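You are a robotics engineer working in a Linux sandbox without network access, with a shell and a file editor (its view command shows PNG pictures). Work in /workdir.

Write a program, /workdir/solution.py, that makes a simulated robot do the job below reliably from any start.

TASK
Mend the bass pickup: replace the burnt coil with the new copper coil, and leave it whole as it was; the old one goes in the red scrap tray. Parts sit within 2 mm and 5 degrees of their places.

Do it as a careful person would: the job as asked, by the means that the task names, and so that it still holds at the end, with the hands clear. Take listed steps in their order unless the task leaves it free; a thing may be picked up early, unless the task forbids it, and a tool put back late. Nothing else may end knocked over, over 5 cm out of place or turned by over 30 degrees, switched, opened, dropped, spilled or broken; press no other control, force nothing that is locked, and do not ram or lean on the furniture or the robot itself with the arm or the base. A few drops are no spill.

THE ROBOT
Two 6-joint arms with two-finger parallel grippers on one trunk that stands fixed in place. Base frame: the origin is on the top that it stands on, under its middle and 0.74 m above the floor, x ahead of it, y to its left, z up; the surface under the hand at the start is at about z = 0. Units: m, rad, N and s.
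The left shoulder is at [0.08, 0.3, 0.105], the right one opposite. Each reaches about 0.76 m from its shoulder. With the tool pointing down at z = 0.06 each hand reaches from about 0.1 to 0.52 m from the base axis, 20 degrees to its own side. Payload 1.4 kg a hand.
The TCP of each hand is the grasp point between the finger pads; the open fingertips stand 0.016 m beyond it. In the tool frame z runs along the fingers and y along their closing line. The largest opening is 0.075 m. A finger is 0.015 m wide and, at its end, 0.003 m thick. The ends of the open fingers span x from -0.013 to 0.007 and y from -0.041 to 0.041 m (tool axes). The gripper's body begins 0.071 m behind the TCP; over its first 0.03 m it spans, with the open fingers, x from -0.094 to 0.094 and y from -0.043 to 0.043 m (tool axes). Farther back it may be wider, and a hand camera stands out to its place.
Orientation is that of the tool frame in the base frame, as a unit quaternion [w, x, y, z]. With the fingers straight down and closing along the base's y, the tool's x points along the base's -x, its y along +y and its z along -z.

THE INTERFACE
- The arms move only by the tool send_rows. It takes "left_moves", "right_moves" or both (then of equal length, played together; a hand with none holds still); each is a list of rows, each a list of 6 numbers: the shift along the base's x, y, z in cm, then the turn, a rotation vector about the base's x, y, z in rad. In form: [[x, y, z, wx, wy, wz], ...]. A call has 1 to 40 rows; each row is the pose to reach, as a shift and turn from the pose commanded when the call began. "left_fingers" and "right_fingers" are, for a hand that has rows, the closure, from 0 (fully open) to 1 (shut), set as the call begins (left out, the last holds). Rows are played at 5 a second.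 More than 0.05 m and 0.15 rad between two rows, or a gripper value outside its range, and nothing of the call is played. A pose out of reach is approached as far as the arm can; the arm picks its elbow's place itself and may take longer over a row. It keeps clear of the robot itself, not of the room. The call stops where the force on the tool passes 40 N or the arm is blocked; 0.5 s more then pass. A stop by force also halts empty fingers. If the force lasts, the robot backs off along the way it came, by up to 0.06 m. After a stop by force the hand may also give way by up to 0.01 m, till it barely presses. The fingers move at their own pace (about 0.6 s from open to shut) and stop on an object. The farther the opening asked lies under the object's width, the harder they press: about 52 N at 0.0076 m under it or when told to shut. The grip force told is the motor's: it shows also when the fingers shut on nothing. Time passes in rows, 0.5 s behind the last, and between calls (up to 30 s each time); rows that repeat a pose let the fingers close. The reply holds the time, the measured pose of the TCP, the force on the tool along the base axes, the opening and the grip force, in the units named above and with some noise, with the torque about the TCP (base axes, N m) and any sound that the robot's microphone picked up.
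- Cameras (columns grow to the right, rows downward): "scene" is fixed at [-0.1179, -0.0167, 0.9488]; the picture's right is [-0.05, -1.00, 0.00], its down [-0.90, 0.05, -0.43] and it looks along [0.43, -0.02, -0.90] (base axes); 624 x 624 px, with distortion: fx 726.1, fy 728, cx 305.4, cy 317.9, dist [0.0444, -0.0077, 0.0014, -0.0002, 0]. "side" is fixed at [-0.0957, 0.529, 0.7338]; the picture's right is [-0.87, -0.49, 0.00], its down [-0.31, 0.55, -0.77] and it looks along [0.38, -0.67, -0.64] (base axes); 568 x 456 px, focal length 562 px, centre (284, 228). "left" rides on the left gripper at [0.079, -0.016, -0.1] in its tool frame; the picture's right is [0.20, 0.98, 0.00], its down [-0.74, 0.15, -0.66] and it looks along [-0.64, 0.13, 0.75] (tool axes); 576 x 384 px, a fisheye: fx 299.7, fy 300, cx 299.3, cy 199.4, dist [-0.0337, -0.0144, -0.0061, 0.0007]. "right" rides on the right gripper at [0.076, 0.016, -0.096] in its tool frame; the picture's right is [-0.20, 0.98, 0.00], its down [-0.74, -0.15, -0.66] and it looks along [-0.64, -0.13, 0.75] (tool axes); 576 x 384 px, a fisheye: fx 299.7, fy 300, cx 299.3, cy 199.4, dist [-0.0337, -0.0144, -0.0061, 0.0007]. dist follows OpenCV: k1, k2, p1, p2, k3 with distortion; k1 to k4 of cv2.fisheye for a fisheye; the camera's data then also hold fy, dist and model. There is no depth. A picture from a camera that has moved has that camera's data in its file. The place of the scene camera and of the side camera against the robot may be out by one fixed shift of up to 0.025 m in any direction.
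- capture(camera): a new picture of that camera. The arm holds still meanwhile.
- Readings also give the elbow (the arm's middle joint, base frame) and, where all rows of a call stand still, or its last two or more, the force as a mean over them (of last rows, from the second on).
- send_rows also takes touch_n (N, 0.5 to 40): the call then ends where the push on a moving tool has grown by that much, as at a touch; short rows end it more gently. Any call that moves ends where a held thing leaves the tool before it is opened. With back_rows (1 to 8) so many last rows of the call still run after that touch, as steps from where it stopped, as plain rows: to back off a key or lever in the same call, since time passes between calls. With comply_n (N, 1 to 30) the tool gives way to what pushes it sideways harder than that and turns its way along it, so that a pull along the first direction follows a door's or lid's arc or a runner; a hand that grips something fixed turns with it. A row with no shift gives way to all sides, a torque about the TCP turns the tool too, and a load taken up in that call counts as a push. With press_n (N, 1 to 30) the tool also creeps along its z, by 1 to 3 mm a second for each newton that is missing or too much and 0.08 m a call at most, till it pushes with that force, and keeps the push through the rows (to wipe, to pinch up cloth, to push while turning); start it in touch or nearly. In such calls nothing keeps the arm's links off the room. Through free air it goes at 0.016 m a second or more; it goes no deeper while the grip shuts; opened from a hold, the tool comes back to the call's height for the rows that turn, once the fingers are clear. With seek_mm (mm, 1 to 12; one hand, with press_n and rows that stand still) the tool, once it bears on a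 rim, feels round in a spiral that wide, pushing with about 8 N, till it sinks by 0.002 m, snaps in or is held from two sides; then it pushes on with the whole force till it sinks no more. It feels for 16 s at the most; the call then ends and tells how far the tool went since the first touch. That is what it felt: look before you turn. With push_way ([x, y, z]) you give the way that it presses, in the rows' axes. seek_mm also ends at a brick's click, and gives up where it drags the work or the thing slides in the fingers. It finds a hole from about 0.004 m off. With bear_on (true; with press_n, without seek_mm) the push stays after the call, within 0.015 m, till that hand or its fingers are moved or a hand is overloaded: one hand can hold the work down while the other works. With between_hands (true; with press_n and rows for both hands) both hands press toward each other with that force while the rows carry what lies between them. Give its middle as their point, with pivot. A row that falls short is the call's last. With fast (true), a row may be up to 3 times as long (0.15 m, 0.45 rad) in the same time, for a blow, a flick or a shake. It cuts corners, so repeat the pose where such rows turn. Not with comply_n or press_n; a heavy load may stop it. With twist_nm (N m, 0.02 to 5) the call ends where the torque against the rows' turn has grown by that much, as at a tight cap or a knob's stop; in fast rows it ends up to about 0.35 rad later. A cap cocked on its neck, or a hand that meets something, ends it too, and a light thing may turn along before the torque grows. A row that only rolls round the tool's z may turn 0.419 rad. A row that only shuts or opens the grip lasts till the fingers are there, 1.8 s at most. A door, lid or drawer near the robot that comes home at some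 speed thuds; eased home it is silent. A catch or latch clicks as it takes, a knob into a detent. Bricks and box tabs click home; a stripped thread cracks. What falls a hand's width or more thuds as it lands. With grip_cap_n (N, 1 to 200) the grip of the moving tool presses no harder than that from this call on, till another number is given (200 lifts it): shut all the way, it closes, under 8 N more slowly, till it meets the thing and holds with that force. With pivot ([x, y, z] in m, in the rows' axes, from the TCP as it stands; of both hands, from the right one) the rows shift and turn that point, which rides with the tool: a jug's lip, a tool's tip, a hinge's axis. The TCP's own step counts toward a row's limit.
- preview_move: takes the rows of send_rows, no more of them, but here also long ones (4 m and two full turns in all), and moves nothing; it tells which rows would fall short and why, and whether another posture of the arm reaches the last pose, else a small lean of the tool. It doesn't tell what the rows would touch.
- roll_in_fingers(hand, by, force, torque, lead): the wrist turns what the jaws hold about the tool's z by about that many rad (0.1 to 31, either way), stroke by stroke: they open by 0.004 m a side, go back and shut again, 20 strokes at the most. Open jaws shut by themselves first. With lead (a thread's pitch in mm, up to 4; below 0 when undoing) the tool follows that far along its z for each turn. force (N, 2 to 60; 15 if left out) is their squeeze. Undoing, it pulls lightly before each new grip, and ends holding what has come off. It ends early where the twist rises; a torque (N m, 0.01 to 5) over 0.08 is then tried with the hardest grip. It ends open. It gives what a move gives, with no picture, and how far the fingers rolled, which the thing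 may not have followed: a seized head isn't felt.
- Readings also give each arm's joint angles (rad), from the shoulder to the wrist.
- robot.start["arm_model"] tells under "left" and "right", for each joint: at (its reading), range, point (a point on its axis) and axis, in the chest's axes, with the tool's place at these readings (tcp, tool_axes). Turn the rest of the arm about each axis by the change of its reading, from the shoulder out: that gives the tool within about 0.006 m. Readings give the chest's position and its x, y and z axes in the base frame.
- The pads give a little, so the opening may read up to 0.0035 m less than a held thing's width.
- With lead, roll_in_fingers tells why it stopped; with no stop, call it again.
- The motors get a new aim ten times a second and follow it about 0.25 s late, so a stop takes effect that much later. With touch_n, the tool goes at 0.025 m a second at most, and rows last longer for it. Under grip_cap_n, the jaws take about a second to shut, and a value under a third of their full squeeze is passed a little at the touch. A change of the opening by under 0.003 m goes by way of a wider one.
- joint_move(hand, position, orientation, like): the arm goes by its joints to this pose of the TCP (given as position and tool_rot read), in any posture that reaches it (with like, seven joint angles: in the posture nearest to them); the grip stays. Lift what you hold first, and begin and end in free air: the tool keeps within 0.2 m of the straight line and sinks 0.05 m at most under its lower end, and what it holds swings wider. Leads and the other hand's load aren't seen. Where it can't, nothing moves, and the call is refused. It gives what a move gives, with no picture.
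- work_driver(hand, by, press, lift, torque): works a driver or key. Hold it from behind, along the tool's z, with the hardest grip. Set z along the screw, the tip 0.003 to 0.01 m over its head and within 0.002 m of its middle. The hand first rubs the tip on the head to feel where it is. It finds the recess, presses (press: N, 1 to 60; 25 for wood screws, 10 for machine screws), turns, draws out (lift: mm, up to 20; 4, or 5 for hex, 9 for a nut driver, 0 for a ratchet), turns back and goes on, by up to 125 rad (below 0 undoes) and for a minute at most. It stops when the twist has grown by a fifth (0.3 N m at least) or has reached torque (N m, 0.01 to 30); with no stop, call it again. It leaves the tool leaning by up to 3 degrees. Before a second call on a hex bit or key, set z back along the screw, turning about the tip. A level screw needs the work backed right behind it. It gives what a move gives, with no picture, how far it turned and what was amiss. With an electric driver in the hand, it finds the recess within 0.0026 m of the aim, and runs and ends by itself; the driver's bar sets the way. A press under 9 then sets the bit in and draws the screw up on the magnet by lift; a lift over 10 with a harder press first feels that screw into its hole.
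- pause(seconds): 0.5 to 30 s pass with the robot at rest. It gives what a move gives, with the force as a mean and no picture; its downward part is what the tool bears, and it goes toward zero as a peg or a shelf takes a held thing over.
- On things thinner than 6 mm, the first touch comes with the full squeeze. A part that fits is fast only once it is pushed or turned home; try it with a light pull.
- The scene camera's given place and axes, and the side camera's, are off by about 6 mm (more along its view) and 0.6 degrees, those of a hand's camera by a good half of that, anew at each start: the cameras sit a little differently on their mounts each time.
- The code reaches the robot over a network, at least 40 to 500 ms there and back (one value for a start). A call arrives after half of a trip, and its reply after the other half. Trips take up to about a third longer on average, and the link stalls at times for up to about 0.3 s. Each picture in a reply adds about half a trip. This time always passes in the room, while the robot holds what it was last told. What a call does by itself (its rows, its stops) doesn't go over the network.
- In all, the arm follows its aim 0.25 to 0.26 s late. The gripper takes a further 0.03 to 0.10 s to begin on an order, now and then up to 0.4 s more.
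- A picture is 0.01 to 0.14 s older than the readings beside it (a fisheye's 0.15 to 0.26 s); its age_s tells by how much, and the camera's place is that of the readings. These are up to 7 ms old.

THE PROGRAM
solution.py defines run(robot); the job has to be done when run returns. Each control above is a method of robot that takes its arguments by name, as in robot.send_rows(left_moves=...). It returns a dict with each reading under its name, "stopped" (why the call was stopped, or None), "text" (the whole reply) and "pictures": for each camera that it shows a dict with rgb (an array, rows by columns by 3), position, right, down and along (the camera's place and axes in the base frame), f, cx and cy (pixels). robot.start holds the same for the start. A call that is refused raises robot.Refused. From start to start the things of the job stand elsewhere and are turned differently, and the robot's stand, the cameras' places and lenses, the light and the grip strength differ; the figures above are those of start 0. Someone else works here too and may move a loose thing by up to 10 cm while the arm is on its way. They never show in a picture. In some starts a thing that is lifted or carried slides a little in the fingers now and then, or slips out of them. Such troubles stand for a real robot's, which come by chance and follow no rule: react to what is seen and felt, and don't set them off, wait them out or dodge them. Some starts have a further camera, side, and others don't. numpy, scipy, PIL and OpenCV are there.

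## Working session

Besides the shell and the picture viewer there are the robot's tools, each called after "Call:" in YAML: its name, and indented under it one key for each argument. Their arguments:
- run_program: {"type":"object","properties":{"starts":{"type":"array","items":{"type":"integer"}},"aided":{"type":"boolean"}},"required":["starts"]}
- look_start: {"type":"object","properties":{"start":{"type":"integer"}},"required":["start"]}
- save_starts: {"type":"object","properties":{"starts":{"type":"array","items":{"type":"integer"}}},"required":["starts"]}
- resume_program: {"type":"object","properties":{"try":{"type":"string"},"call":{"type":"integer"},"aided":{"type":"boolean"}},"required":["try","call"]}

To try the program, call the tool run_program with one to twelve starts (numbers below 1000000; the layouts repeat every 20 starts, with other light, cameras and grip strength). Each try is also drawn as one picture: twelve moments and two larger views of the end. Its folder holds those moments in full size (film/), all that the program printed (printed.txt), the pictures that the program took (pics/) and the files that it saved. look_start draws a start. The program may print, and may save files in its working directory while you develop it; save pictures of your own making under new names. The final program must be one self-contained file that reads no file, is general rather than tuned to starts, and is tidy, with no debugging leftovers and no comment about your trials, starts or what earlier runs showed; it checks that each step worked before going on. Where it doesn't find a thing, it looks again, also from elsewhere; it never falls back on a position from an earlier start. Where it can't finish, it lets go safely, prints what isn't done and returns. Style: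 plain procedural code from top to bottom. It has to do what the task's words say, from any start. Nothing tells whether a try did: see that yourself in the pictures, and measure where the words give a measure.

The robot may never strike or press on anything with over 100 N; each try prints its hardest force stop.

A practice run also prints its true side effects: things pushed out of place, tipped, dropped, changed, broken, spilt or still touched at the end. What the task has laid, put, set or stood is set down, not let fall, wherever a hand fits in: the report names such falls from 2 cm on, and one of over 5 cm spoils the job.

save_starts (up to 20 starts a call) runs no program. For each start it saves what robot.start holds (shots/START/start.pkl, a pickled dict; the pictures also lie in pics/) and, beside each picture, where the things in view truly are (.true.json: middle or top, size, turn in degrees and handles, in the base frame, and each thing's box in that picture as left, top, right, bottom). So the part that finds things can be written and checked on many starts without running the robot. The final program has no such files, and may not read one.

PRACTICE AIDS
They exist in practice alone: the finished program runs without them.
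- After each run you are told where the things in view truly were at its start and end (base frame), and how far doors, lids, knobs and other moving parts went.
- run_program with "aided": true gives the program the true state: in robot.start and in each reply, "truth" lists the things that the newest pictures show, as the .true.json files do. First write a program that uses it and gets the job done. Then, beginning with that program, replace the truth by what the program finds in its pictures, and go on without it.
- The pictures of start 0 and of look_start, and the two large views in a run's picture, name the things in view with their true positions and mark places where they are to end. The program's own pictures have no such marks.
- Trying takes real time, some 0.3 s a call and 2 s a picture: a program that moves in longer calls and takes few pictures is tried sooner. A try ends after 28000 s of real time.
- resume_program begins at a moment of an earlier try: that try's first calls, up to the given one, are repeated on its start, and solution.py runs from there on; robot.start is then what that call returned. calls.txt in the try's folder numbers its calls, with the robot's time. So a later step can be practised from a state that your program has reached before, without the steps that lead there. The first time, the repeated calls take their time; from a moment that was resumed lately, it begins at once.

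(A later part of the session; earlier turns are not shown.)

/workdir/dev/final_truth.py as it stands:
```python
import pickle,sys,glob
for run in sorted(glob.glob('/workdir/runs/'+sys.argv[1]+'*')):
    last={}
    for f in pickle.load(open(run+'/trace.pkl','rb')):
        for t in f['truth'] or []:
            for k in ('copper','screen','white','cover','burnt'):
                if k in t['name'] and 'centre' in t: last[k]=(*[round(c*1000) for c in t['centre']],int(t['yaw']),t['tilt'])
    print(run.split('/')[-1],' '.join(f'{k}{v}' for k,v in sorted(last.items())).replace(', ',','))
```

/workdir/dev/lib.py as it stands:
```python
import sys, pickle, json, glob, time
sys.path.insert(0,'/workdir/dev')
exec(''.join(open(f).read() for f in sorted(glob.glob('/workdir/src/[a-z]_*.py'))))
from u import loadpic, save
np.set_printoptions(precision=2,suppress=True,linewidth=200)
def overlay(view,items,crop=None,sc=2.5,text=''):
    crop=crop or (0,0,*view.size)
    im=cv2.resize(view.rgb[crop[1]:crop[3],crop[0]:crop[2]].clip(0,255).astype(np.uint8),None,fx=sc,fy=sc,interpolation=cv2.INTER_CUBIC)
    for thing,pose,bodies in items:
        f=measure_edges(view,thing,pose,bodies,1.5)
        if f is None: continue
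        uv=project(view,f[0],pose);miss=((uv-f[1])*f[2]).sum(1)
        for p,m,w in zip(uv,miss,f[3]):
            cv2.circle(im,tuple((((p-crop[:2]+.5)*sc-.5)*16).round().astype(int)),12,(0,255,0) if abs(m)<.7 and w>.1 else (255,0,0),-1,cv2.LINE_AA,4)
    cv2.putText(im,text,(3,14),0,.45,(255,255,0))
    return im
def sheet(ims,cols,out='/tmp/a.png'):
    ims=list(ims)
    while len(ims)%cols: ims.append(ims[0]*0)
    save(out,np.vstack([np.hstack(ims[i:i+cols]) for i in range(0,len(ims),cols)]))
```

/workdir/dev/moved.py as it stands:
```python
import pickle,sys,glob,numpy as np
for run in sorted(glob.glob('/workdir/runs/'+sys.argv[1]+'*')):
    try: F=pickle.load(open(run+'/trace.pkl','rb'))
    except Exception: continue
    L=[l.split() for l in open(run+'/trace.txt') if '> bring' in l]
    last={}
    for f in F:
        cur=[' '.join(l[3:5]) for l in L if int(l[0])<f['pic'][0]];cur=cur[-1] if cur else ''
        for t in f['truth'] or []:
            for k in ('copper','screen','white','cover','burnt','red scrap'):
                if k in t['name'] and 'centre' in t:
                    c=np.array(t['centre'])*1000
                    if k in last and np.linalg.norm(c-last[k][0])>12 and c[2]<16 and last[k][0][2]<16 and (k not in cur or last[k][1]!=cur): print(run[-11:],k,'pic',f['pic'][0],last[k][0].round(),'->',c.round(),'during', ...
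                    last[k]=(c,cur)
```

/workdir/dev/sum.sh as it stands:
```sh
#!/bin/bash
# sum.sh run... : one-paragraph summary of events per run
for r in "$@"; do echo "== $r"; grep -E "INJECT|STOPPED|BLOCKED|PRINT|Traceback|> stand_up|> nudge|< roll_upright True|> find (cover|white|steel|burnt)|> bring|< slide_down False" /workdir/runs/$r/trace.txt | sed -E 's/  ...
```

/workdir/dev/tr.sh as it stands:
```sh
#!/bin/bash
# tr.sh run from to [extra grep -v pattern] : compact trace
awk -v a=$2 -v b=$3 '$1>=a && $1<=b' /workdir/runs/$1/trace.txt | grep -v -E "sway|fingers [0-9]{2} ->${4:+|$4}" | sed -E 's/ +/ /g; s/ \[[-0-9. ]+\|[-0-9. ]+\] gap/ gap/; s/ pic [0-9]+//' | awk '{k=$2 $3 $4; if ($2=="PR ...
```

Call:
run_program:
  starts: [32,61,71,72,74,60,62,63,64,65,66,67]
  aided: true

```text
start 32: the program ran to its end; ended at 478 s after 217 calls; force stops 0; side effects: none; picture: runs/022_start32/film.png
truly, at the start (base frame, m): copper coil middle [0.188, -0.081, 0.006], turned -163.0 degrees; white taped coil middle [0.319, -0.115, 0.044], turned -90.0 degrees; blue pickup cover middle [0.319, -0.115, 0.039], turned -90.0 degrees; scrap top [0.334, -0.275, 0.004], turned 0.0 degrees; valve shield middle [0.429, 0.219, 0.03], turned -90.0 degrees; valve shield middle [0.429, 0.163, 0.03], turned -90.0 degrees; valve shield middle [0.429, 0.275, 0.03], turned -90.0 degrees; red scrap tray middle [0.334, -0.275, 0.013], turned 0.0 degrees; red fuse cap middle [0.369, 0.163, 0.01], turned -90.0 degrees; green pilot jewel middle [0.369, 0.275, 0.009], turned -90.0 degrees; pointer knob middle [0.309, 0.219, 0.008], turned -145.0 degrees; valve shield middle [0.489, 0.275, 0.03], turned -90.0 degrees; pointer knob middle [0.309, 0.163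, 0.008], turned -60.0 degrees; pointer knob middle [0.309, 0.275, 0.008], turned -100.0 degrees; red patch plug middle [0.36, -0.422, 0.007], turned -90.0 degrees; pointer knob middle [0.249, 0.219, 0.008], turned -125.0 degrees
truly, at the end (base frame, m): copper coil middle [0.319, -0.116, 0.03], turned -90.0 degrees; white taped coil middle [0.319, -0.115, 0.044], turned -90.0 degrees; blue pickup cover middle [0.319, -0.115, 0.039], turned -90.0 degrees; burnt coil middle [0.334, -0.277, 0.01], turned 179.0 degrees; scrap top [0.334, -0.275, 0.004], turned 0.0 degrees; valve shield middle [0.429, 0.219, 0.03], turned -90.0 degrees; valve shield middle [0.429, 0.163, 0.03], turned -90.0 degrees; valve shield middle [0.429, 0.275, 0.03], turned -90.0 degrees; red fuse cap middle [0.369, 0.163, 0.01], turned -90.0 degrees; green pilot jewel middle [0.369, 0.275, 0.009], turned -90.0 degrees; pointer knob middle [0.309, 0.219, 0.008], turned -145.0 degrees; valve shield middle [0.489, 0.275, 0.03], turned -90.0 degrees; red scrap tray middle [0.334, -0.275, 0.013], turned 0.0 degrees; pointer knob middle [0.309, 0.163, 0.008], turned -60.0 degrees; pointer knob middle [0.309, 0.275, 0.008], turned -100.0 degrees; pointer knob middle [0.249, 0.219, 0.008], turned -125.0 degrees
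The pickup is mended and the burnt coil is in the scrap tray.

start 61: the program ran to its end; ended at 517 s after 235 calls; force stops 0; side effects: none; picture: runs/022_start61/film.png
truly, at the start (base frame, m): copper coil middle [0.157, -0.118, 0.006], turned 14.0 degrees; white taped coil middle [0.269, -0.115, 0.044], turned -90.0 degrees; blue pickup cover middle [0.269, -0.115, 0.039], turned -90.0 degrees; scrap top [0.339, 0.042, 0.004], turned -1.0 degrees; valve shield middle [0.379, 0.275, 0.03], turned -90.0 degrees; valve shield middle [0.439, 0.275, 0.03], turned -90.0 degrees; valve shield middle [0.379, 0.219, 0.03], turned -90.0 degrees; green pilot jewel middle [0.319, 0.275, 0.009], turned -90.0 degrees; valve shield middle [0.379, 0.163, 0.03], turned -90.0 degrees; pointer knob middle [0.259, 0.275, 0.008], turned -100.0 degrees; red fuse cap middle [0.319, 0.163, 0.01], turned -90.0 degrees; pointer knob middle [0.259, 0.219, 0.008], turned -145.0 degrees; red patch plug middle [0.31, -0.422, 0.007], turned -90.0 degrees; pointer knob middle [0.259, 0.163, 0.008], turned -60.0 degrees; pointer knob middle [0.199, 0.275, 0.008], turned -70.0 degrees; red patch plug middle [0.31, -0.464, 0.007], turned -90.0 degrees
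truly, at the end (base frame, m): copper coil middle [0.269, -0.116, 0.031], turned -90.0 degrees; blue pickup cover middle [0.269, -0.115, 0.039], turned -90.0 degrees; burnt coil middle [0.336, 0.043, 0.01], turned -180.0 degrees; scrap top [0.339, 0.042, 0.004], turned -1.0 degrees; valve shield middle [0.379, 0.275, 0.03], turned -90.0 degrees; valve shield middle [0.439, 0.275, 0.03], turned -90.0 degrees; valve shield middle [0.379, 0.219, 0.03], turned -90.0 degrees; green pilot jewel middle [0.319, 0.275, 0.009], turned -90.0 degrees; valve shield middle [0.379, 0.163, 0.03], turned -90.0 degrees; pointer knob middle [0.259, 0.275, 0.008], turned -100.0 degrees; red fuse cap middle [0.319, 0.163, 0.01], turned -90.0 degrees; pointer knob middle [0.259, 0.219, 0.008], turned -145.0 degrees; pointer knob middle [0.259, 0.163, 0.008], turned -60.0 degrees; red patch plug middle [0.31, -0.422, 0.007], turned -90.0 degrees; pointer knob middle [0.199, 0.275, 0.008], turned -70.0 degrees; pickup leaflet middle [0.553, -0.114, 0.133], turned -96.0 degrees
The pickup is mended and the burnt coil is in the scrap tray.

start 71: the program ran to its end; ended at 512 s after 251 calls; force stops 0; side effects: none; picture: runs/022_start71/film.png
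truly, at the start (base frame, m): copper coil middle [0.372, -0.041, 0.006], turned 55.0 degrees; white taped coil middle [0.269, -0.115, 0.044], turned -90.0 degrees; blue pickup cover middle [0.269, -0.115, 0.039], turned -90.0 degrees; scrap top [0.177, -0.107, 0.004], turned 92.0 degrees; valve shield middle [0.379, 0.275, 0.03], turned -90.0 degrees; valve shield middle [0.439, 0.275, 0.03], turned -90.0 degrees; valve shield middle [0.379, 0.219, 0.03], turned -90.0 degrees; green pilot jewel middle [0.319, 0.275, 0.009], turned -90.0 degrees; valve shield middle [0.379, 0.163, 0.03], turned -90.0 degrees; pointer knob middle [0.259, 0.275, 0.008], turned -100.0 degrees; red fuse cap middle [0.319, 0.163, 0.01], turned -90.0 degrees; pointer knob middle [0.259, 0.219, 0.008], turned -145.0 degrees; red patch plug middle [0.31, -0.422, 0.007], turned -90.0 degrees; pointer knob middle [0.259, 0.163, 0.008], turned -60.0 degrees; pointer knob middle [0.199, 0.275, 0.008], turned -70.0 degrees; red patch plug middle [0.31, -0.464, 0.007], turned -90.0 degrees
truly, at the end (base frame, m): copper coil middle [0.269, -0.115, 0.03], turned -90.0 degrees; blue pickup cover middle [0.269, -0.115, 0.039], turned -90.0 degrees; burnt coil middle [0.177, -0.111, 0.01], turned -88.0 degrees; scrap top [0.177, -0.107, 0.004], turned 92.0 degrees; valve shield middle [0.379, 0.275, 0.03], turned -90.0 degrees; valve shield middle [0.439, 0.275, 0.03], turned -90.0 degrees; valve shield middle [0.379, 0.219, 0.03], turned -90.0 degrees; green pilot jewel middle [0.319, 0.275, 0.009], turned -90.0 degrees; valve shield middle [0.379, 0.163, 0.03], turned -90.0 degrees; pointer knob middle [0.259, 0.275, 0.008], turned -100.0 degrees; red fuse cap middle [0.319, 0.163, 0.01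], turned -90.0 degrees; pointer knob middle [0.259, 0.219, 0.008], turned -145.0 degrees; pointer knob middle [0.259, 0.163, 0.008], turned -60.0 degrees; red patch plug middle [0.31, -0.422, 0.007], turned -90.0 degrees; pointer knob middle [0.199, 0.275, 0.008], turned -70.0 degrees; pickup leaflet middle [0.559, -0.121, 0.133], turned -86.0 degrees
The pickup is mended and the burnt coil is in the scrap tray.

start 72: the program ran to its end; ended at 478 s after 208 calls; force stops 0; side effects: none; picture: runs/022_start72/film.png
truly, at the start (base frame, m): copper coil middle [0.188, -0.081, 0.006], turned -163.0 degrees; white taped coil middle [0.319, -0.115, 0.044], turned -90.0 degrees; blue pickup cover middle [0.319, -0.115, 0.039], turned -90.0 degrees; scrap top [0.334, -0.275, 0.004], turned 0.0 degrees; valve shield middle [0.429, 0.219, 0.03], turned -90.0 degrees; valve shield middle [0.429, 0.163, 0.03], turned -90.0 degrees; valve shield middle [0.429, 0.275, 0.03], turned -90.0 degrees; red scrap tray middle [0.334, -0.275, 0.013], turned 0.0 degrees; red fuse cap middle [0.369, 0.163, 0.01], turned -90.0 degrees; green pilot jewel middle [0.369, 0.275, 0.009], turned -90.0 degrees; pointer knob middle [0.309, 0.219, 0.008], turned -145.0 degrees; valve shield middle [0.489, 0.275, 0.03], turned -90.0 degrees; pointer knob middle [0.309, 0.163, 0.008], turned -60.0 degrees; pointer knob middle [0.309, 0.275, 0.008], turned -100.0 degrees; red patch plug middle [0.36, -0.422, 0.007], turned -90.0 degrees; pointer knob middle [0.249, 0.219, 0.008], turned -125.0 degrees
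truly, at the end (base frame, m): copper coil middle [0.319, -0.115, 0.031], turned -90.0 degrees; white taped coil middle [0.319, -0.115, 0.044], turned -90.0 degrees; blue pickup cover middle [0.319, -0.115, 0.04], turned -90.0 degrees; burnt coil middle [0.333, -0.276, 0.01], turned 180.0 degrees; scrap top [0.334, -0.275, 0.004], turned 0.0 degrees; valve shield middle [0.429, 0.219, 0.03], turned -90.0 degrees; valve shield middle [0.429, 0.163, 0.03], turned -90.0 degrees; valve shield middle [0.429, 0.275, 0.03], turned -90.0 degrees; red fuse cap middle [0.369, 0.163, 0.01], turned -90.0 degrees; green pilot jewel middle [0.369, 0.275, 0.009], turned -90.0 degrees; pointer knob middle [0.309, 0.219, 0.008], turned -145.0 degrees; valve shield middle [0.489, 0.275, 0.03], turned -90.0 degrees; red scrap tray middle [0.334, -0.275, 0.013], turned 0.0 degrees; pointer knob middle [0.309, 0.163, 0.008], turned -60.0 degrees; pointer knob middle [0.309, 0.275, 0.008], turned -100.0 degrees; pointer knob middle [0.249, 0.219, 0.008], turned -125.0 degrees
The pickup is mended and the burnt coil is in the scrap tray.

start 74: the program ran to its end; ended at 492 s after 231 calls; force stops 0; side effects: none; picture: runs/022_start74/film.png
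truly, at the start (base frame, m): copper coil middle [0.217, 0.049, 0.006], turned -112.0 degrees; blue pickup cover middle [0.269, -0.115, 0.039], turned -90.0 degrees; scrap top [0.284, -0.275, 0.004], turned 0.0 degrees; valve shield middle [0.379, 0.275, 0.03], turned -90.0 degrees; valve shield middle [0.439, 0.275, 0.03], turned -90.0 degrees; valve shield middle [0.379, 0.219, 0.03], turned -90.0 degrees; green pilot jewel middle [0.319, 0.275, 0.009], turned -90.0 degrees; valve shield middle [0.379, 0.163, 0.03], turned -90.0 degrees; red scrap tray middle [0.284, -0.275, 0.013], turned 0.0 degrees; pointer knob middle [0.259, 0.275, 0.008], turned -100.0 degrees; red fuse cap middle [0.319, 0.163, 0.01], turned -90.0 degrees; pointer knob middle [0.259, 0.219, 0.008], turned -145.0 degrees; red patch plug middle [0.31, -0.422, 0.007], turned -90.0 degrees; pickup leaflet middle [0.509, -0.124, 0.133], turned -92.0 degrees; pointer knob middle [0.259, 0.163, 0.008], turned -60.0 degrees; pointer knob middle [0.199, 0.275, 0.008], turned -70.0 degrees
truly, at the end (base frame, m): copper coil middle [0.269, -0.115, 0.031], turned -90.0 degrees; white taped coil middle [0.269, -0.115, 0.044], turned -90.0 degrees; blue pickup cover middle [0.269, -0.115, 0.039], turned -90.0 degrees; burnt coil middle [0.282, -0.276, 0.01], turned 180.0 degrees; scrap top [0.284, -0.275, 0.004], turned 0.0 degrees; valve shield middle [0.379, 0.275, 0.03], turned -90.0 degrees; valve shield middle [0.439, 0.275, 0.03], turned -90.0 degrees; valve shield middle [0.379, 0.219, 0.03], turned -90.0 degrees; green pilot jewel middle [0.319, 0.275, 0.009], turned -90.0 degrees; valve shield middle [0.379, 0.163, 0.03], turned -90.0 degrees; pointer knob middle [0.259, 0.275, 0.008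], turned -100.0 degrees; red scrap tray middle [0.284, -0.275, 0.013], turned 0.0 degrees; red fuse cap middle [0.319, 0.163, 0.01], turned -90.0 degrees; pointer knob middle [0.259, 0.219, 0.008], turned -145.0 degrees; pickup leaflet middle [0.509, -0.124, 0.133], turned -92.0 degrees; red patch plug middle [0.31, -0.422, 0.007], turned -90.0 degrees
The pickup is mended and the burnt coil is in the scrap tray.

start 60: the program ran to its end; ended at 600 s after 314 calls; force stops 0; side effects: none; picture: runs/022_start60/film.png
truly, at the start (base frame, m): copper coil middle [0.146, -0.047, 0.006], turned 101.0 degrees; white taped coil middle [0.269, -0.115, 0.044], turned -90.0 degrees; blue pickup cover middle [0.269, -0.115, 0.039], turned -90.0 degrees; scrap top [0.284, -0.275, 0.004], turned 0.0 degrees; valve shield middle [0.379, 0.275, 0.03], turned -90.0 degrees; valve shield middle [0.439, 0.275, 0.03], turned -90.0 degrees; valve shield middle [0.379, 0.219, 0.03], turned -90.0 degrees; green pilot jewel middle [0.319, 0.275, 0.009], turned -90.0 degrees; valve shield middle [0.379, 0.163, 0.03], turned -90.0 degrees; red scrap tray middle [0.284, -0.275, 0.013], turned 0.0 degrees; pointer knob middle [0.259, 0.275, 0.008], turned -100.0 degrees; red fuse cap middle [0.319, 0.163, 0.01], turned -90.0 degrees; pointer knob middle [0.259, 0.219, 0.008], turned -145.0 degrees; red patch plug middle [0.31, -0.422, 0.007], turned -90.0 degrees; pointer knob middle [0.259, 0.163, 0.008], turned -60.0 degrees; pointer knob middle [0.199, 0.275, 0.008], turned -70.0 degrees
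truly, at the end (base frame, m): copper coil middle [0.269, -0.115, 0.03], turned -90.0 degrees; white taped coil middle [0.269, -0.115, 0.044], turned -90.0 degrees; blue pickup cover middle [0.269, -0.115, 0.039], turned -90.0 degrees; burnt coil middle [0.282, -0.276, 0.01], turned 179.0 degrees; scrap top [0.284, -0.275, 0.004], turned 0.0 degrees; valve shield middle [0.379, 0.275, 0.03], turned -90.0 degrees; valve shield middle [0.439, 0.275, 0.03], turned -90.0 degrees; valve shield middle [0.379, 0.219, 0.03], turned -90.0 degrees; green pilot jewel middle [0.319, 0.275, 0.009], turned -90.0 degrees; valve shield middle [0.379, 0.163, 0.03], turned -90.0 degrees; pointer knob middle [0.259, 0.275, 0.008], turned -100.0 degrees; red scrap tray middle [0.284, -0.275, 0.013], turned 0.0 degrees; red fuse cap middle [0.319, 0.163, 0.01], turned -90.0 degrees; pointer knob middle [0.259, 0.219, 0.008], turned -145.0 degrees; red patch plug middle [0.31, -0.422, 0.007], turned -90.0 degrees; pointer knob middle [0.259, 0.163, 0.008], turned -60.0 degrees
The white coil is not in the fingers.
The pickup is mended and the burnt coil is in the scrap tray.

start 62: the program ran to its end; ended at 427 s after 219 calls; force stops 0; side effects: none; picture: runs/022_start62/film.png
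truly, at the start (base frame, m): copper coil middle [0.188, -0.082, 0.006], turned 104.0 degrees; white taped coil middle [0.319, -0.215, 0.044], turned -90.0 degrees; blue pickup cover middle [0.319, -0.215, 0.039], turned -90.0 degrees; scrap top [0.334, -0.375, 0.004], turned 0.0 degrees; amplifier chassis middle [0.334, 0.4, 0.063], turned -90.0 degrees; red scrap tray middle [0.334, -0.375, 0.013], turned 0.0 degrees; pointer knob middle [0.309, 0.175, 0.008], turned -100.0 degrees; green pilot jewel middle [0.369, 0.175, 0.009], turned -90.0 degrees; pointer knob middle [0.249, 0.175, 0.008], turned -70.0 degrees; valve shield middle [0.429, 0.175, 0.03], turned -90.0 degrees; pointer knob middle [0.309, 0.119, 0.008], turned -145.0 degrees; pointer knob middle [0.249, 0.119, 0.008], turned -125.0 degrees; valve shield middle [0.429, 0.119, 0.03], turned -90.0 degrees; valve shield middle [0.489, 0.175, 0.03], turned -90.0 degrees; red patch plug middle [0.36, -0.522, 0.007], turned -90.0 degrees; pointer knob middle [0.309, 0.063, 0.008], turned -60.0 degrees
truly, at the end (base frame, m): copper coil middle [0.319, -0.215, 0.03], turned -90.0 degrees; white taped coil middle [0.319, -0.215, 0.044], turned -90.0 degrees; blue pickup cover middle [0.319, -0.215, 0.039], turned -90.0 degrees; burnt coil middle [0.331, -0.377, 0.01], turned 179.0 degrees; scrap top [0.334, -0.375, 0.004], turned 0.0 degrees; amplifier chassis middle [0.334, 0.4, 0.063], turned -90.0 degrees; red scrap tray middle [0.334, -0.375, 0.013], turned 0.0 degrees; pointer knob middle [0.309, 0.175, 0.008], turned -100.0 degrees; green pilot jewel middle [0.369, 0.175, 0.009], turned -90.0 degrees; pointer knob middle [0.249, 0.175, 0.008], turned -70.0 degrees; valve shield middle [0.429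, 0.175, 0.03], turned -90.0 degrees; pointer knob middle [0.309, 0.119, 0.008], turned -145.0 degrees; pointer knob middle [0.249, 0.119, 0.008], turned -125.0 degrees; valve shield middle [0.429, 0.119, 0.03], turned -90.0 degrees; valve shield middle [0.489, 0.175, 0.03], turned -90.0 degrees; pointer knob middle [0.309, 0.063, 0.008], turned -60.0 degrees
The pickup is mended and the burnt coil is in the scrap tray.

start 63: the program ran to its end; ended at 407 s after 205 calls; force stops 0; side effects: none; picture: runs/022_start63/film.png
truly, at the start (base frame, m): copper coil middle [0.129, -0.169, 0.006], turned 133.0 degrees; white taped coil middle [0.319, -0.165, 0.044], turned -90.0 degrees; blue pickup cover middle [0.319, -0.165, 0.039], turned -90.0 degrees; scrap top [0.334, -0.325, 0.004], turned 0.0 degrees; valve shield middle [0.429, 0.225, 0.03], turned -90.0 degrees; valve shield middle [0.429, 0.169, 0.03], turned -90.0 degrees; green pilot jewel middle [0.369, 0.225, 0.009], turned -90.0 degrees; red scrap tray middle [0.334, -0.325, 0.013], turned 0.0 degrees; valve shield middle [0.489, 0.225, 0.03], turned -90.0 degrees; pointer knob middle [0.309, 0.225, 0.008], turned -100.0 degrees; valve shield middle [0.429, 0.113, 0.03], turned -90.0 degrees; pointer knob middle [0.309, 0.169, 0.008], turned -145.0 degrees; red fuse cap middle [0.369, 0.113, 0.01], turned -90.0 degrees; pointer knob middle [0.309, 0.113, 0.008], turned -60.0 degrees; pointer knob middle [0.249, 0.225, 0.008], turned -70.0 degrees; pointer knob middle [0.249, 0.169, 0.008], turned -125.0 degrees
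truly, at the end (base frame, m): copper coil middle [0.319, -0.166, 0.031], turned -90.0 degrees; white taped coil middle [0.319, -0.165, 0.044], turned -90.0 degrees; blue pickup cover middle [0.319, -0.165, 0.039], turned -90.0 degrees; burnt coil middle [0.332, -0.327, 0.01], turned 180.0 degrees; scrap top [0.334, -0.325, 0.004], turned 0.0 degrees; valve shield middle [0.429, 0.225, 0.03], turned -90.0 degrees; valve shield middle [0.429, 0.169, 0.03], turned -90.0 degrees; green pilot jewel middle [0.369, 0.225, 0.009], turned -90.0 degrees; valve shield middle [0.489, 0.225, 0.03], turned -90.0 degrees; pointer knob middle [0.309, 0.225, 0.008], turned -100.0 degrees; valve shield middle [0.429, 0.113, 0.03], turned -90.0 degrees; pointer knob middle [0.309, 0.169, 0.008], turned -145.0 degrees; red scrap tray middle [0.334, -0.325, 0.013], turned 0.0 degrees; red fuse cap middle [0.369, 0.113, 0.01], turned -90.0 degrees; pointer knob middle [0.309, 0.113, 0.008], turned -60.0 degrees; pointer knob middle [0.249, 0.225, 0.008], turned -70.0 degrees
The pickup is mended and the burnt coil is in the scrap tray.

start 64: the program ran to its end; ended at 471 s after 252 calls; force stops 0; side effects: none; picture: runs/022_start64/film.png
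truly, at the start (base frame, m): copper coil middle [0.066, -0.143, 0.006], turned -72.0 degrees; blue pickup cover middle [0.269, -0.115, 0.039], turned -90.0 degrees; scrap top [0.284, -0.275, 0.004], turned 0.0 degrees; valve shield middle [0.379, 0.275, 0.03], turned -90.0 degrees; valve shield middle [0.439, 0.275, 0.03], turned -90.0 degrees; valve shield middle [0.379, 0.219, 0.03], turned -90.0 degrees; green pilot jewel middle [0.319, 0.275, 0.009], turned -90.0 degrees; valve shield middle [0.379, 0.163, 0.03], turned -90.0 degrees; red scrap tray middle [0.284, -0.275, 0.013], turned 0.0 degrees; pointer knob middle [0.259, 0.275, 0.008], turned -100.0 degrees; red fuse cap middle [0.319, 0.163, 0.01], turned -90.0 degrees; pointer knob middle [0.259, 0.219, 0.008], turned -145.0 degrees; red patch plug middle [0.31, -0.422, 0.007], turned -90.0 degrees; pointer knob middle [0.259, 0.163, 0.008], turned -60.0 degrees; pointer knob middle [0.199, 0.275, 0.008], turned -70.0 degrees; red patch plug middle [0.31, -0.464, 0.007], turned -90.0 degrees
truly, at the end (base frame, m): copper coil middle [0.269, -0.115, 0.03], turned -90.0 degrees; blue pickup cover middle [0.269, -0.115, 0.039], turned -90.0 degrees; burnt coil middle [0.281, -0.276, 0.01], turned 180.0 degrees; scrap top [0.284, -0.275, 0.004], turned 0.0 degrees; valve shield middle [0.379, 0.275, 0.03], turned -90.0 degrees; valve shield middle [0.439, 0.275, 0.03], turned -90.0 degrees; valve shield middle [0.379, 0.219, 0.03], turned -90.0 degrees; green pilot jewel middle [0.319, 0.275, 0.009], turned -90.0 degrees; valve shield middle [0.379, 0.163, 0.03], turned -90.0 degrees; pointer knob middle [0.259, 0.275, 0.008], turned -100.0 degrees; red scrap tray middle [0.284, -0.275, 0.013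], turned 0.0 degrees; red fuse cap middle [0.319, 0.163, 0.01], turned -90.0 degrees; pointer knob middle [0.259, 0.219, 0.008], turned -145.0 degrees; red patch plug middle [0.31, -0.422, 0.007], turned -90.0 degrees; pointer knob middle [0.259, 0.163, 0.008], turned -60.0 degrees; pointer knob middle [0.199, 0.275, 0.008], turned -70.0 degrees
The pickup is mended and the burnt coil is in the scrap tray.

start 65: the program ran to its end; ended at 511 s after 227 calls; force stops 0; side effects: none; picture: runs/022_start65/film.png
truly, at the start (base frame, m): copper coil middle [0.152, 0.0, 0.006], turned 39.0 degrees; blue pickup cover middle [0.269, -0.115, 0.039], turned -90.0 degrees; scrap top [0.284, -0.275, 0.004], turned 0.0 degrees; valve shield middle [0.379, 0.275, 0.03], turned -90.0 degrees; valve shield middle [0.439, 0.275, 0.03], turned -90.0 degrees; valve shield middle [0.379, 0.219, 0.03], turned -90.0 degrees; green pilot jewel middle [0.319, 0.275, 0.009], turned -90.0 degrees; valve shield middle [0.379, 0.163, 0.03], turned -90.0 degrees; red scrap tray middle [0.284, -0.275, 0.013], turned 0.0 degrees; pointer knob middle [0.259, 0.275, 0.008], turned -100.0 degrees; red fuse cap middle [0.319, 0.163, 0.01], turned -90.0 degrees; pointer knob middle [0.259, 0.219, 0.008], turned -145.0 degrees; red patch plug middle [0.31, -0.422, 0.007], turned -90.0 degrees; pointer knob middle [0.259, 0.163, 0.008], turned -60.0 degrees; pointer knob middle [0.199, 0.275, 0.008], turned -70.0 degrees; red patch plug middle [0.31, -0.464, 0.007], turned -90.0 degrees
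truly, at the end (base frame, m): copper coil middle [0.269, -0.115, 0.031], turned -90.0 degrees; blue pickup cover middle [0.269, -0.115, 0.039], turned -90.0 degrees; burnt coil middle [0.282, -0.276, 0.01], turned 180.0 degrees; scrap top [0.284, -0.275, 0.004], turned 0.0 degrees; valve shield middle [0.379, 0.275, 0.03], turned -90.0 degrees; valve shield middle [0.439, 0.275, 0.03], turned -90.0 degrees; valve shield middle [0.379, 0.219, 0.03], turned -90.0 degrees; green pilot jewel middle [0.319, 0.275, 0.009], turned -90.0 degrees; valve shield middle [0.379, 0.163, 0.03], turned -90.0 degrees; pointer knob middle [0.259, 0.275, 0.008], turned -100.0 degrees; red scrap tray middle [0.284, -0.275, 0.013], turned 0.0 degrees; red fuse cap middle [0.319, 0.163, 0.01], turned -90.0 degrees; pointer knob middle [0.259, 0.219, 0.008], turned -145.0 degrees; red patch plug middle [0.31, -0.422, 0.007], turned -90.0 degrees; pointer knob middle [0.259, 0.163, 0.008], turned -60.0 degrees; pointer knob middle [0.199, 0.275, 0.008], turned -70.0 degrees
The pickup is mended and the burnt coil is in the scrap tray.

start 66: the program ran to its end; ended at 418 s after 221 calls; force stops 0; side effects: none; picture: runs/022_start66/film.png
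truly, at the start (base frame, m): copper coil middle [0.211, -0.08, 0.006], turned 156.0 degrees; white taped coil middle [0.319, -0.165, 0.044], turned -90.0 degrees; blue pickup cover middle [0.319, -0.165, 0.039], turned -90.0 degrees; scrap top [0.334, -0.325, 0.004], turned 0.0 degrees; valve shield middle [0.429, 0.225, 0.03], turned -90.0 degrees; valve shield middle [0.429, 0.169, 0.03], turned -90.0 degrees; green pilot jewel middle [0.369, 0.225, 0.009], turned -90.0 degrees; red scrap tray middle [0.334, -0.325, 0.013], turned 0.0 degrees; valve shield middle [0.489, 0.225, 0.03], turned -90.0 degrees; pointer knob middle [0.309, 0.225, 0.008], turned -100.0 degrees; valve shield middle [0.429, 0.113, 0.03], turned -90.0 degrees; pointer knob middle [0.309, 0.169, 0.008], turned -145.0 degrees; red fuse cap middle [0.369, 0.113, 0.01], turned -90.0 degrees; pointer knob middle [0.309, 0.113, 0.008], turned -60.0 degrees; pointer knob middle [0.249, 0.225, 0.008], turned -70.0 degrees; pointer knob middle [0.249, 0.169, 0.008], turned -125.0 degrees
truly, at the end (base frame, m): copper coil middle [0.319, -0.165, 0.031], turned -90.0 degrees; white taped coil middle [0.319, -0.165, 0.044], turned -90.0 degrees; blue pickup cover middle [0.319, -0.165, 0.039], turned -90.0 degrees; burnt coil middle [0.331, -0.326, 0.01], turned 180.0 degrees; scrap top [0.334, -0.325, 0.004], turned 0.0 degrees; valve shield middle [0.429, 0.225, 0.03], turned -90.0 degrees; valve shield middle [0.429, 0.169, 0.03], turned -90.0 degrees; green pilot jewel middle [0.369, 0.225, 0.009], turned -90.0 degrees; valve shield middle [0.489, 0.225, 0.03], turned -90.0 degrees; pointer knob middle [0.309, 0.225, 0.008], turned -100.0 degrees; valve shield middle [0.429, 0.113, 0.03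], turned -90.0 degrees; pointer knob middle [0.309, 0.169, 0.008], turned -145.0 degrees; red scrap tray middle [0.334, -0.325, 0.013], turned 0.0 degrees; red fuse cap middle [0.369, 0.113, 0.01], turned -90.0 degrees; pointer knob middle [0.309, 0.113, 0.008], turned -60.0 degrees; pointer knob middle [0.249, 0.225, 0.008], turned -70.0 degrees
The pickup is mended and the burnt coil is in the scrap tray.

start 67: the program ran to its end; ended at 506 s after 226 calls; force stops 0; side effects: none; picture: runs/022_start67/film.png
truly, at the start (base frame, m): copper coil middle [0.339, 0.024, 0.006], turned 132.0 degrees; blue pickup cover middle [0.269, -0.115, 0.039], turned -90.0 degrees; scrap top [0.284, -0.275, 0.004], turned 0.0 degrees; valve shield middle [0.379, 0.275, 0.03], turned -90.0 degrees; valve shield middle [0.439, 0.275, 0.03], turned -90.0 degrees; valve shield middle [0.379, 0.219, 0.03], turned -90.0 degrees; green pilot jewel middle [0.319, 0.275, 0.009], turned -90.0 degrees; valve shield middle [0.379, 0.163, 0.03], turned -90.0 degrees; red scrap tray middle [0.284, -0.275, 0.013], turned 0.0 degrees; pointer knob middle [0.259, 0.275, 0.008], turned -100.0 degrees; red fuse cap middle [0.319, 0.163, 0.01], turned -90.0 degrees; pointer knob middle [0.259, 0.219, 0.008], turned -145.0 degrees; red patch plug middle [0.31, -0.422, 0.007], turned -90.0 degrees; pickup leaflet middle [0.532, -0.126, 0.133], turned -94.0 degrees; pointer knob middle [0.259, 0.163, 0.008], turned -60.0 degrees; pointer knob middle [0.199, 0.275, 0.008], turned -70.0 degrees
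truly, at the end (base frame, m): copper coil middle [0.269, -0.115, 0.031], turned -90.0 degrees; blue pickup cover middle [0.269, -0.115, 0.039], turned -90.0 degrees; burnt coil middle [0.281, -0.275, 0.01], turned 180.0 degrees; scrap top [0.284, -0.275, 0.004], turned 0.0 degrees; valve shield middle [0.379, 0.275, 0.03], turned -90.0 degrees; valve shield middle [0.439, 0.275, 0.03], turned -90.0 degrees; valve shield middle [0.379, 0.219, 0.03], turned -90.0 degrees; green pilot jewel middle [0.319, 0.275, 0.009], turned -90.0 degrees; valve shield middle [0.379, 0.163, 0.03], turned -90.0 degrees; pointer knob middle [0.259, 0.275, 0.008], turned -100.0 degrees; red fuse cap middle [0.319, 0.163, 0.01], turned -90.0 degrees; red scrap tray middle [0.284, -0.275, 0.013], turned 0.0 degrees; pointer knob middle [0.259, 0.219, 0.008], turned -145.0 degrees; pickup leaflet middle [0.532, -0.126, 0.133], turned -94.0 degrees; pointer knob middle [0.259, 0.163, 0.008], turned -60.0 degrees; red patch plug middle [0.31, -0.422, 0.007], turned -90.0 degrees
The pickup is mended and the burnt coil is in the scrap tray.
```

```bash
cd /workdir && cp -r src /tmp/src_022; python3 dev/final_truth.py 022; dev/sum.sh $(ls runs | grep ^022) | sed -E 's/[0-9]+ (cover|white|screen|copper|burnt) (park|fit|scrap) \| //g'; python3 dev/moved.py 022; n=$(grep "held thing left\|not in the fingers" runs/022_start60/trace.txt | head -1 | awk '{print $1}'); W=150 dev/tr.sh 022_start60 $((n-3)) $((n+60)) | head -70
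```

```text
022_start32 burnt(334,-277,10,179,0) copper(319,-116,30,-90,0) cover(319,-115,39,-90,0) screen(319,-115,40,-90,0) white(319,-115,44,-90,0)
022_start60 burnt(282,-276,10,179,0) copper(269,-115,30,-90,0) cover(269,-115,39,-90,0) screen(269,-115,39,-90,0) white(269,-115,44,-90,0)
022_start61 burnt(336,43,10,-180,0) copper(269,-116,31,-90,0) cover(269,-115,39,-90,0) screen(269,-115,40,-90,0) white(269,-115,44,-90,0)
022_start62 burnt(331,-377,10,179,0) copper(319,-215,30,-90,0) cover(319,-215,39,-90,0) screen(319,-215,40,-90,0) white(319,-215,44,-90,0)
022_start63 burnt(332,-327,10,180,0) copper(319,-166,31,-90,0) cover(319,-165,39,-90,0) screen(319,-165,40,-90,0) white(319,-165,44,-90,0)
022_start64 burnt(281,-276,10,180,0) copper(269,-115,30,-90,0) cover(269,-115,39,-90,0) screen(269,-115,40,-90,0) white(269,-115,44,-90,0)
022_start65 burnt(282,-276,10,180,0) copper(269,-115,31,-90,0) cover(269,-115,39,-90,0) screen(269,-115,40,-90,0) white(269,-115,44,-90,0)
022_start66 burnt(331,-326,10,180,0) copper(319,-165,31,-90,0) cover(319,-165,39,-90,0) screen(319,-165,40,-90,0) white(319,-165,44,-90,0)
022_start67 burnt(281,-275,10,180,0) copper(269,-115,31,-90,0) cover(269,-115,39,-90,0) screen(269,-115,40,-90,0) white(269,-115,44,-90,0)
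022_start71 burnt(177,-111,10,-88,0) copper(269,-115,30,-90,0) cover(269,-115,39,-90,0) screen(269,-115,40,-90,0) white(269,-115,44,-90,0)
022_start72 burnt(333,-276,10,180,0) copper(319,-115,31,-90,0) cover(319,-115,40,-90,0) screen(319,-115,40,-90,0) white(319,-115,44,-90,0)
022_start74 burnt(282,-276,10,180,0) copper(269,-115,31,-90,0) cover(269,-115,39,-90,0) screen(269,-115,40,-90,0) white(269,-115,44,-90,0)
== 022_start32
215 PRINT The pickup is mended and the b | 
== 022_start60
232 > find white | 245 STOPPED the held thing left the tool | 245 PRINT The white is not in the finger | 312 PRINT The pickup is mended and the b | 
== 022_start61
126 < slide_down False | 233 PRINT The pickup is mended and the b | 
== 022_start62
217 PRINT The pickup is mended and the b | 
== 022_start63
203 PRINT The pickup is mended and the b | 
== 022_start64
250 PRINT The pickup is mended and the b | 
== 022_start65
225 PRINT The pickup is mended and the b | 
== 022_start66
219 PRINT The pickup is mended and the b | 
== 022_start67
224 PRINT The pickup is mended and the b | 
== 022_start71
249 PRINT The pickup is mended and the b | 
== 022_start72
206 PRINT The pickup is mended and the b | 
== 022_start74
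119 < slide_down False | 229 PRINT The pickup is mended and the b | 
022_start60 copper pic 81 [146. -47.   6.] -> [ 163. -104.    6.] during burnt coil
242 move (206.5 28.5 36.4 h-90.6 t0.0) gap 37.8 t 460
243 move (206.5 28.5 25.4 h-90.6 t0.0) gap 37.8 t 462
244 fingers 0 -> 17.5
245 STOPPED stopped in row 8 (right hand): the held thing left the tool; the commanded pose is now the measured one
245 move (206.5 28.5 62.8 h-90.6 t0.0) gap 0.0 t 466
245 PRINT The white coil is not in the fingers.
246 > locate white coil
247 see white coil None 17/16/26 true [198, 28, 7] -94.0 0
247 see white coil* None 23/48 true [198, 28, 7] -94.0 0
248 move (206.3 4.1 95.0 h-90.6 t0.0) gap 37.8 t 470
249 see white coil None 20/18/65 true [198, 28, 7] -94.0 0
249 see white coil* (204.9 26.6 34.7 h-94.5 t3.6) 51/63 true [198, 28, 7] -94.0 0
249 see white coil (208.7 25.5 0.8 h-94.6 t0.4) 63/78/100 49/50/83 50/50/80 true [198, 28, 7] -94.0 0
249 see white coil* (211.2 27.9 -1.6 h85.3 t0.4) 70/89 58/82 52/74 true [198, 28, 7] -94.0 0
249 > take white coil
251 move (206.7 0.6 95.0 h-94.6 t0.0) gap 37.8 t 475
252 see white coil (209.8 25.6 1.8 h-94.6 t0.9) 85/66/100 true [198, 28, 7] -94.0 0
252 > choose_grip white coil
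253 < choose_grip (array([[ -0.08, 1. , 0. , 209.8 ]
254 move (209.8 25.5 50.8 h-94.6 t0.0) gap 37.8 t 478
255 see white coil (206.6 28.4 1.2 h-94.3 t1.1) 88/72/100 true [198, 28, 7] -94.0 0
256 move (206.6 28.3 36.2 h-94.3 t0.0) gap 37.8 t 479
258 move (206.6 28.3 25.2 h-94.3 t0.0) gap 37.8 t 484
259 fingers 0 -> 17.5
260 move (206.6 28.3 63.5 h-94.3 t0.0) gap 17.5 t 488
261 see white coil (207.1 26.0 34.1 h-94.5 t0.3) grip[2.08 0.04 -24.03 | 0.0 0.6 0.2] true [198, 29, 38] -94.0 1
261 > fit view
262 move (277.0 -118.8 81.6 h-90.6 t0.7) gap 17.5 t 492
262 > line_up 55.0
263 see holder (279.3 -120.3 0.2 h-90.4 t0.2) 97/98 
263 see white coil (276.6 -122.3 55.4 h-90.4 t0.5) rel[1.94 -2.57 55.24 | -0.2 -0.6 -0.1] grip[2.28 0.02 -23.82 | 0.0 0.3 0.1] true [266, -117, 62] -9
267 see holder (278.2 -119.8 0.2 h-90.2 t0.2) 97/96 
267 see white coil (278.7 -120.5 53.6 h-90.2 t0.2) rel[0.62 0.69 53.46 | -0.4 -0.0 0.0] grip[2.25 0.00 -23.79 | -0.0 0.4 0.1] true [269, -116, 61] -90
271 see holder (278.3 -119.8 0.2 h-90.3 t0.1) 97/96 
271 see white coil (279.0 -119.4 55.8 h-90.3 t0.2) rel[-0.43 0.81 55.61 | 0.0 -0.1 -0.0] grip[2.21 0.02 -23.87 | -0.0 0.4 0.2] true [269, -115, 63] -9
275 see holder (278.5 -120.0 0.5 h-90.3 t0.2) 97/97 
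275 see white coil (278.2 -119.8 55.8 h-90.4 t0.2) rel[-0.22 -0.18 55.31 | 0.0 0.0 -0.1] grip[2.28 0.01 -23.84 | -0.0 0.4 0.2] true [269, -115, 62] -9
275 < line_up True
275 > slide_down white coil
277 < slide_down True
278 see holder (278.4 -120.1 0.3 h-90.3 t0.2) 96/97 
278 see white coil (278.2 -120.6 37.3 h-90.6 t0.4) rel[0.46 -0.03 37.03 | 0.1 -0.4 -0.3] grip[2.63 -0.05 -23.20 | -0.1 -0.3 -0.0] true [269, -115, 44]
281 move (278.3 -118.0 83.6 h-90.6 t0.4) gap 38.2 t 539
281 > locate white coil
282 see holder (278.0 -120.6 0.7 h-90.3 t0.2) 97/99 
282 see white coil (277.9 -121.1 38.1 h-90.6 t0.5) 91/77/100 rel[0.52 0.09 37.38 | 0.1 -0.5 -0.3] true [269, -115, 44] -90.0 0
282 > bring cover fit is_fitted
282 > take cover
284 move (383.5 -146.5 95.0 h-90.4 t0.0) gap 46.4 t 543
285 see cover (383.8 -124.4 -1.4 h-90.0 t0.0) 91/100 true [375, -118, 14] -90.0 0
285 > choose_grip cover
286 < choose_grip (array([[ 0. , 1. , 0. , 383
287 move (383.8 -124.5 62.1 h-90.0 t0.0) gap 46.4 t 546
288 see cover (384.8 -121.5 -1.2 h-89.7 t0.0) 87/100 true [375, -118, 14] -90.0 0
289 move (384.8 -121.5 48.3 h-89.7 t0.0) gap 46.4 t 547
290 move (384.8 -121.5 26.3 h-89.7 t0.0) gap 46.4 t 549
291 fingers 0 -> 26.1
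292 move (384.8 -121.5 68.0 h-89.7 t0.0) gap 26.1 t 553
293 see cover (385.3 -123.3 35.8 h-89.9 t0.1) grip[0.54 0.07 -28.78 | 0.0 -0.1 -0.1] true [376, -118, 50] -90.0 0
293 > fit view
294 move (277.6 -120.1 86.5 h-90.3 t0.2) gap 26.1 t 556
294 > line_up 55.0
295 see holder (278.5 -118.9 0.3 h-90.2 t0.1) 95/100 
295 see cover (277.1 -120.4 58.0 h-89.9 t0.1) rel[1.38 -1.47 57.67 | 0.1 -0.0 0.2] grip[0.51 -0.02 -28.73 | -0.2 -0.2 -0.1] true [268, -117, 72] -90.0
299 see holder (278.1 -119.8 0.1 h-90.2 t0.1) 96/100 
299 see cover (278.5 -118.6 55.7 h-90.0 t0.3) rel[-1.11 0.50 55.62 | -0.2 0.4 0.2] grip[0.41 -0.06 -28.90 | -0.3 -0.0 -0.1] true [269, -114, 70] -90.0
301 see holder (278.3 -120.0 0.3 h-90.2 t0.1) 94/100 
301 see cover (277.8 -119.8 55.8 h-90.3 t0.0) rel[-0.17 -0.36 55.43 | -0.1 0.0 -0.1] grip[0.52 -0.04 -28.72 | -0.3 -0.2 -0.1] true [268, -115, 70] -90
301 < line_up True
301 > slide_down cover
```

```bash
cd /workdir && W=175 dev/tr.sh 022_start60 36 54 | grep -E "set_down|see white|locate"; W=175 dev/tr.sh 022_start60 212 241; echo; W=175 dev/tr.sh 022_start61 119 128;  W=175 dev/tr.sh 022_start74 112 121
```

```text
 39 < set_down True
 39 > locate cover
 45 see white coil (279.2 -118.2 37.0 h-90.2 t0.3) 88/75/100 rel[-0.40 0.63 37.09 | -0.0 -0.3 -0.1] true [269, -115, 44] -90.0 0
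 50 see white coil (278.4 -119.0 56.9 h-90.3 t0.1) rel[0.38 -0.07 56.93 | -0.2 -0.2 -0.2] grip[-0.26 -0.04 -23.38 | 0.0 -0.2 0.1] true [269, -114, 63] -90.0 0
 52 > set_down (206.1 26.5 0.0 h-90.2 t0.0)
 54 see white coil (206.6 26.4 12.5 h-90.0 t0.1) grip[-0.29 -0.05 -23.51 | 0.0 -0.1 0.1] true [198, 29, 17] -90.0 0
212 PREVIEW row 3, 4, 5 (row 3: the arm would meet the robot's body; short by 0.009 m and 0.209 rad; no clear pos
213 PREVIEW row 2, 3, 4 (row 2: the arm would meet the robot's body; short by 0.009 m and 0.14 rad; no clear post
215 PREVIEW row 3, 4 (row 3: the arm would meet the robot's body; short by 0.026 m and 0.0 rad; no clear posture 
216 PREVIEW row 4, 5 (row 4: the arm would meet the robot's body; short by 0.014 m and 0.0 rad; no clear posture 
217 PREVIEW row 5 (row 5: the arm would meet the robot's body; short by 0.033 m and 0.0 rad; no clear posture rea
223 < choose_grip (array([[ -0. , 1. , -0. , 105
224 move (105.3 -146.6 50.0 h-90.1 t12.0) gap 37.8 t 416
225 see white coil None 1/2/0 
225 see white coil None 38/34/31 19/19/22 23/22/0 
225 > locate white coil
226 see white coil None 2/2/0 
226 see white coil* None 4/0 
227 move (105.3 -177.9 95.0 h-90.1 t0.0) gap 37.8 t 419
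228 see white coil None 9/8/0 
228 see white coil* None 8/0 
228 see white coil None 25/26/30 28/27/21 26/24/0 
228 see white coil* None 29/46 37/30 84/0 
228 see white coil None 26/26/21 24/22/20 23/24/20 
228 see white coil* None 73/2 77/1 77/1 
229 move (124.5 -169.0 95.0 h-40.1 t0.0) gap 37.8 t 428
230 see white coil None 3/3/0 true [198, 28, 7] -90.0 0
230 see white coil* None 3/0 true [198, 28, 7] -90.0 0
230 see white coil None 31/29/25 22/24/32 29/26/20 true [198, 28, 7] -90.0 0
230 see white coil* None 44/24 22/37 46/17 true [198, 28, 7] -90.0 0
230 see white coil None 26/29/2 34/29/1 31/29/1 true [198, 28, 7] -90.0 0
230 see white coil* None 49/0 47/0 17/0 true [198, 28, 7] -90.0 0
231 move (86.2 -168.9 95.0 h-140.1 t0.0) gap 37.8 t 440
232 see white coil None 3/1/0 
232 see white coil* None 2/0 
232 see white coil None 44/45/36 36/35/23 30/28/0 
232 see white coil* None 43/37 36/29 48/0 
232 see white coil None 34/34/0 34/37/0 27/28/0 
232 see white coil* None 20/0 25/0 21/0 
232 > find white coil
233 see white coil (185.9 15.2 -0.8 h-91.3 t0.1) 73/88/100 44/47/100 41/41/100 true [198, 28, 7] -90.0 0
234 move (185.3 -9.8 115.0 h-91.3 t0.0) gap 37.8 t 452
235 see white coil (208.9 25.6 0.4 h-91.0 t0.2) 58/72/100 47/45/83 44/45/82 true [198, 28, 7] -90.0 0
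235 < find True
235 > take white coil
237 move (208.5 0.6 95.0 h-91.0 t0.0) gap 37.8 t 456
238 see white coil (209.5 26.1 1.0 h-90.8 t0.5) 81/60/100 true [198, 28, 7] -90.0 0
238 > choose_grip white coil
239 < choose_grip (array([[ -0.01, 1. , 0. , 209.51]
240 move (209.5 26.0 50.0 h-90.8 t0.0) gap 37.8 t 459
241 see white coil (206.5 28.6 1.4 h-90.6 t0.9) 89/71/100 true [198, 28, 7] -90.0 0

119 see holder (259.5 -122.8 0.0 h-90.7 t0.1) 93/100 
119 see copper coil (260.0 -123.0 54.1 h-90.9 t0.1) rel[0.19 0.66 54.10 | -0.0 -0.1 -0.2] grip[-0.32 0.07 -18.23 | -0.1 0.7 0.0] true [269, -116, 61] -90.0 1
122 see holder (259.3 -122.1 0.5 h-90.7 t0.1) 92/100 
122 see copper coil (259.7 -122.6 54.8 h-90.9 t0.2) rel[0.49 0.54 54.30 | 0.0 -0.1 -0.3] grip[-0.36 0.06 -18.28 | -0.1 0.7 -0.0] true [269, -116, 61] -90.0 1
122 < line_up True
122 > slide_down copper coil
126 < slide_down False
127 move (259.0 -122.3 75.8 h-90.7 t0.7) gap 20.0 t 274
128 move (259.0 -122.3 75.8 h-90.7 t0.7) gap 20.0 t 276
128 > line_up 55.0
112 see holder (272.2 -117.6 0.4 h-90.2 t0.1) 92/100 
112 see copper coil (272.2 -117.1 55.4 h-90.1 t0.2) rel[-0.62 0.17 54.93 | 0.1 -0.1 0.1] grip[-1.18 0.17 -18.32 | -0.2 1.1 0.2] true [269, -116, 62] -90.0 1
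115 < line_up True
115 > slide_down copper coil
119 < slide_down False
120 move (271.8 -118.5 75.8 h-90.4 t1.1) gap 20.3 t 256
121 move (271.8 -118.5 75.8 h-90.4 t1.1) gap 20.3 t 258
121 > line_up 55.0
```

```bash
cd /workdir && grep -n "see white" runs/022_start60/trace.txt | awk '$2>55 && $2<212' | cut -c1-170 | head; W=175 dev/tr.sh 022_start60 205 211
```

```text
87: 59   see white coil pic 59 (207.2 24.9 2.6 h-90.7 t0.5) 86/73/100  true [198, 28, 7] -90.0 0
88: 59   see white coil* pic 59 (205.4 27.1 0.4 h-90.5 t0.2) 35/92  true [198, 28, 7] -90.0 0
145: 98   see white coil pic 98 None 20/13/0  true [198, 28, 7] -90.0 0
146: 98   see white coil pic 98 (105.3 -152.9 -0.7 h-90.1 t0.1) 61/63/100 63/63/100 57/56/98  true [198, 28, 7] -90.0 0
205 move (278.3 -118.5 75.0 h-90.4 t0.8) gap 41.7 t 405
205 > locate steel screen
206 see holder (277.1 -121.2 0.6 h-90.3 t0.1) 97/100 
206 see steel screen (277.7 -120.9 35.7 h-90.5 t0.5) 90/87 rel[-0.33 0.58 35.04 | -0.0 0.5 -0.2] true [269, -115, 40] -90.0 0
206 > bring white coil fit is_fitted
206 > take white coil
208 move (105.3 -177.9 95.0 h-90.1 t0.0) gap 37.8 t 410
209 see white coil None 7/7/0 
209 see white coil None 30/34/28 29/26/26 27/23/12 
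209 > choose_grip white coil
210 PREVIEW row 5 (row 5: the arm would meet the robot's body; short by 0.033 m and 0.0 rad; no clear posture rea
211 PREVIEW row 3, 4, 5 (row 3: the arm would meet the robot's body; short by 0.009 m and 0.279 rad; no clear pos
```

```bash
cd /workdir && W=175 dev/tr.sh 022_start60 95 101; python3 dev/show.py 022_start60 2 1 0,0,576,384 98 209
```

```text
 95 see burnt coil (287.2 -280.2 2.0 h179.4 t0.3) 75/65/99 true [282, -276, 10] 179.0 0
 95 see burnt coil* (288.2 -283.0 2.3 h179.4 t0.3) 50/85 true [282, -276, 10] 179.0 0
 95 > bring copper coil fit is_fitted
 95 > take copper coil
 97 move (160.0 -73.0 95.0 h-79.1 t0.0) gap 41.0 t 179
 98 see copper coil None 15/15/12 true [163, -104, 6] 101.0 0
 98 see copper coil (171.6 -106.5 0.4 h100.9 t0.1) 83/69/100 67/67/100 60/63/100 true [163, -104, 6] 101.0 0
 98 see steel screen (102.6 -113.6 1.4 h-90.0 t0.3) 83/79 true [94, -111, 4] -90.0 0
 98 see white coil None 20/13/0 true [198, 28, 7] -90.0 0
 98 see white coil (105.3 -152.9 -0.7 h-90.1 t0.1) 61/63/100 63/63/100 57/56/98 true [198, 28, 7] -90.0 0
 98 > choose_grip copper coil
 99 < choose_grip (array([[ 0.19, 0.98, 0. , 171
100 move (171.6 -106.5 47.4 h-79.1 t0.0) gap 41.0 t 183
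101 see copper coil (173.7 -105.3 0.3 h100.4 t0.1) 81/64/100 true [163, -104, 6] 101.0 0
```

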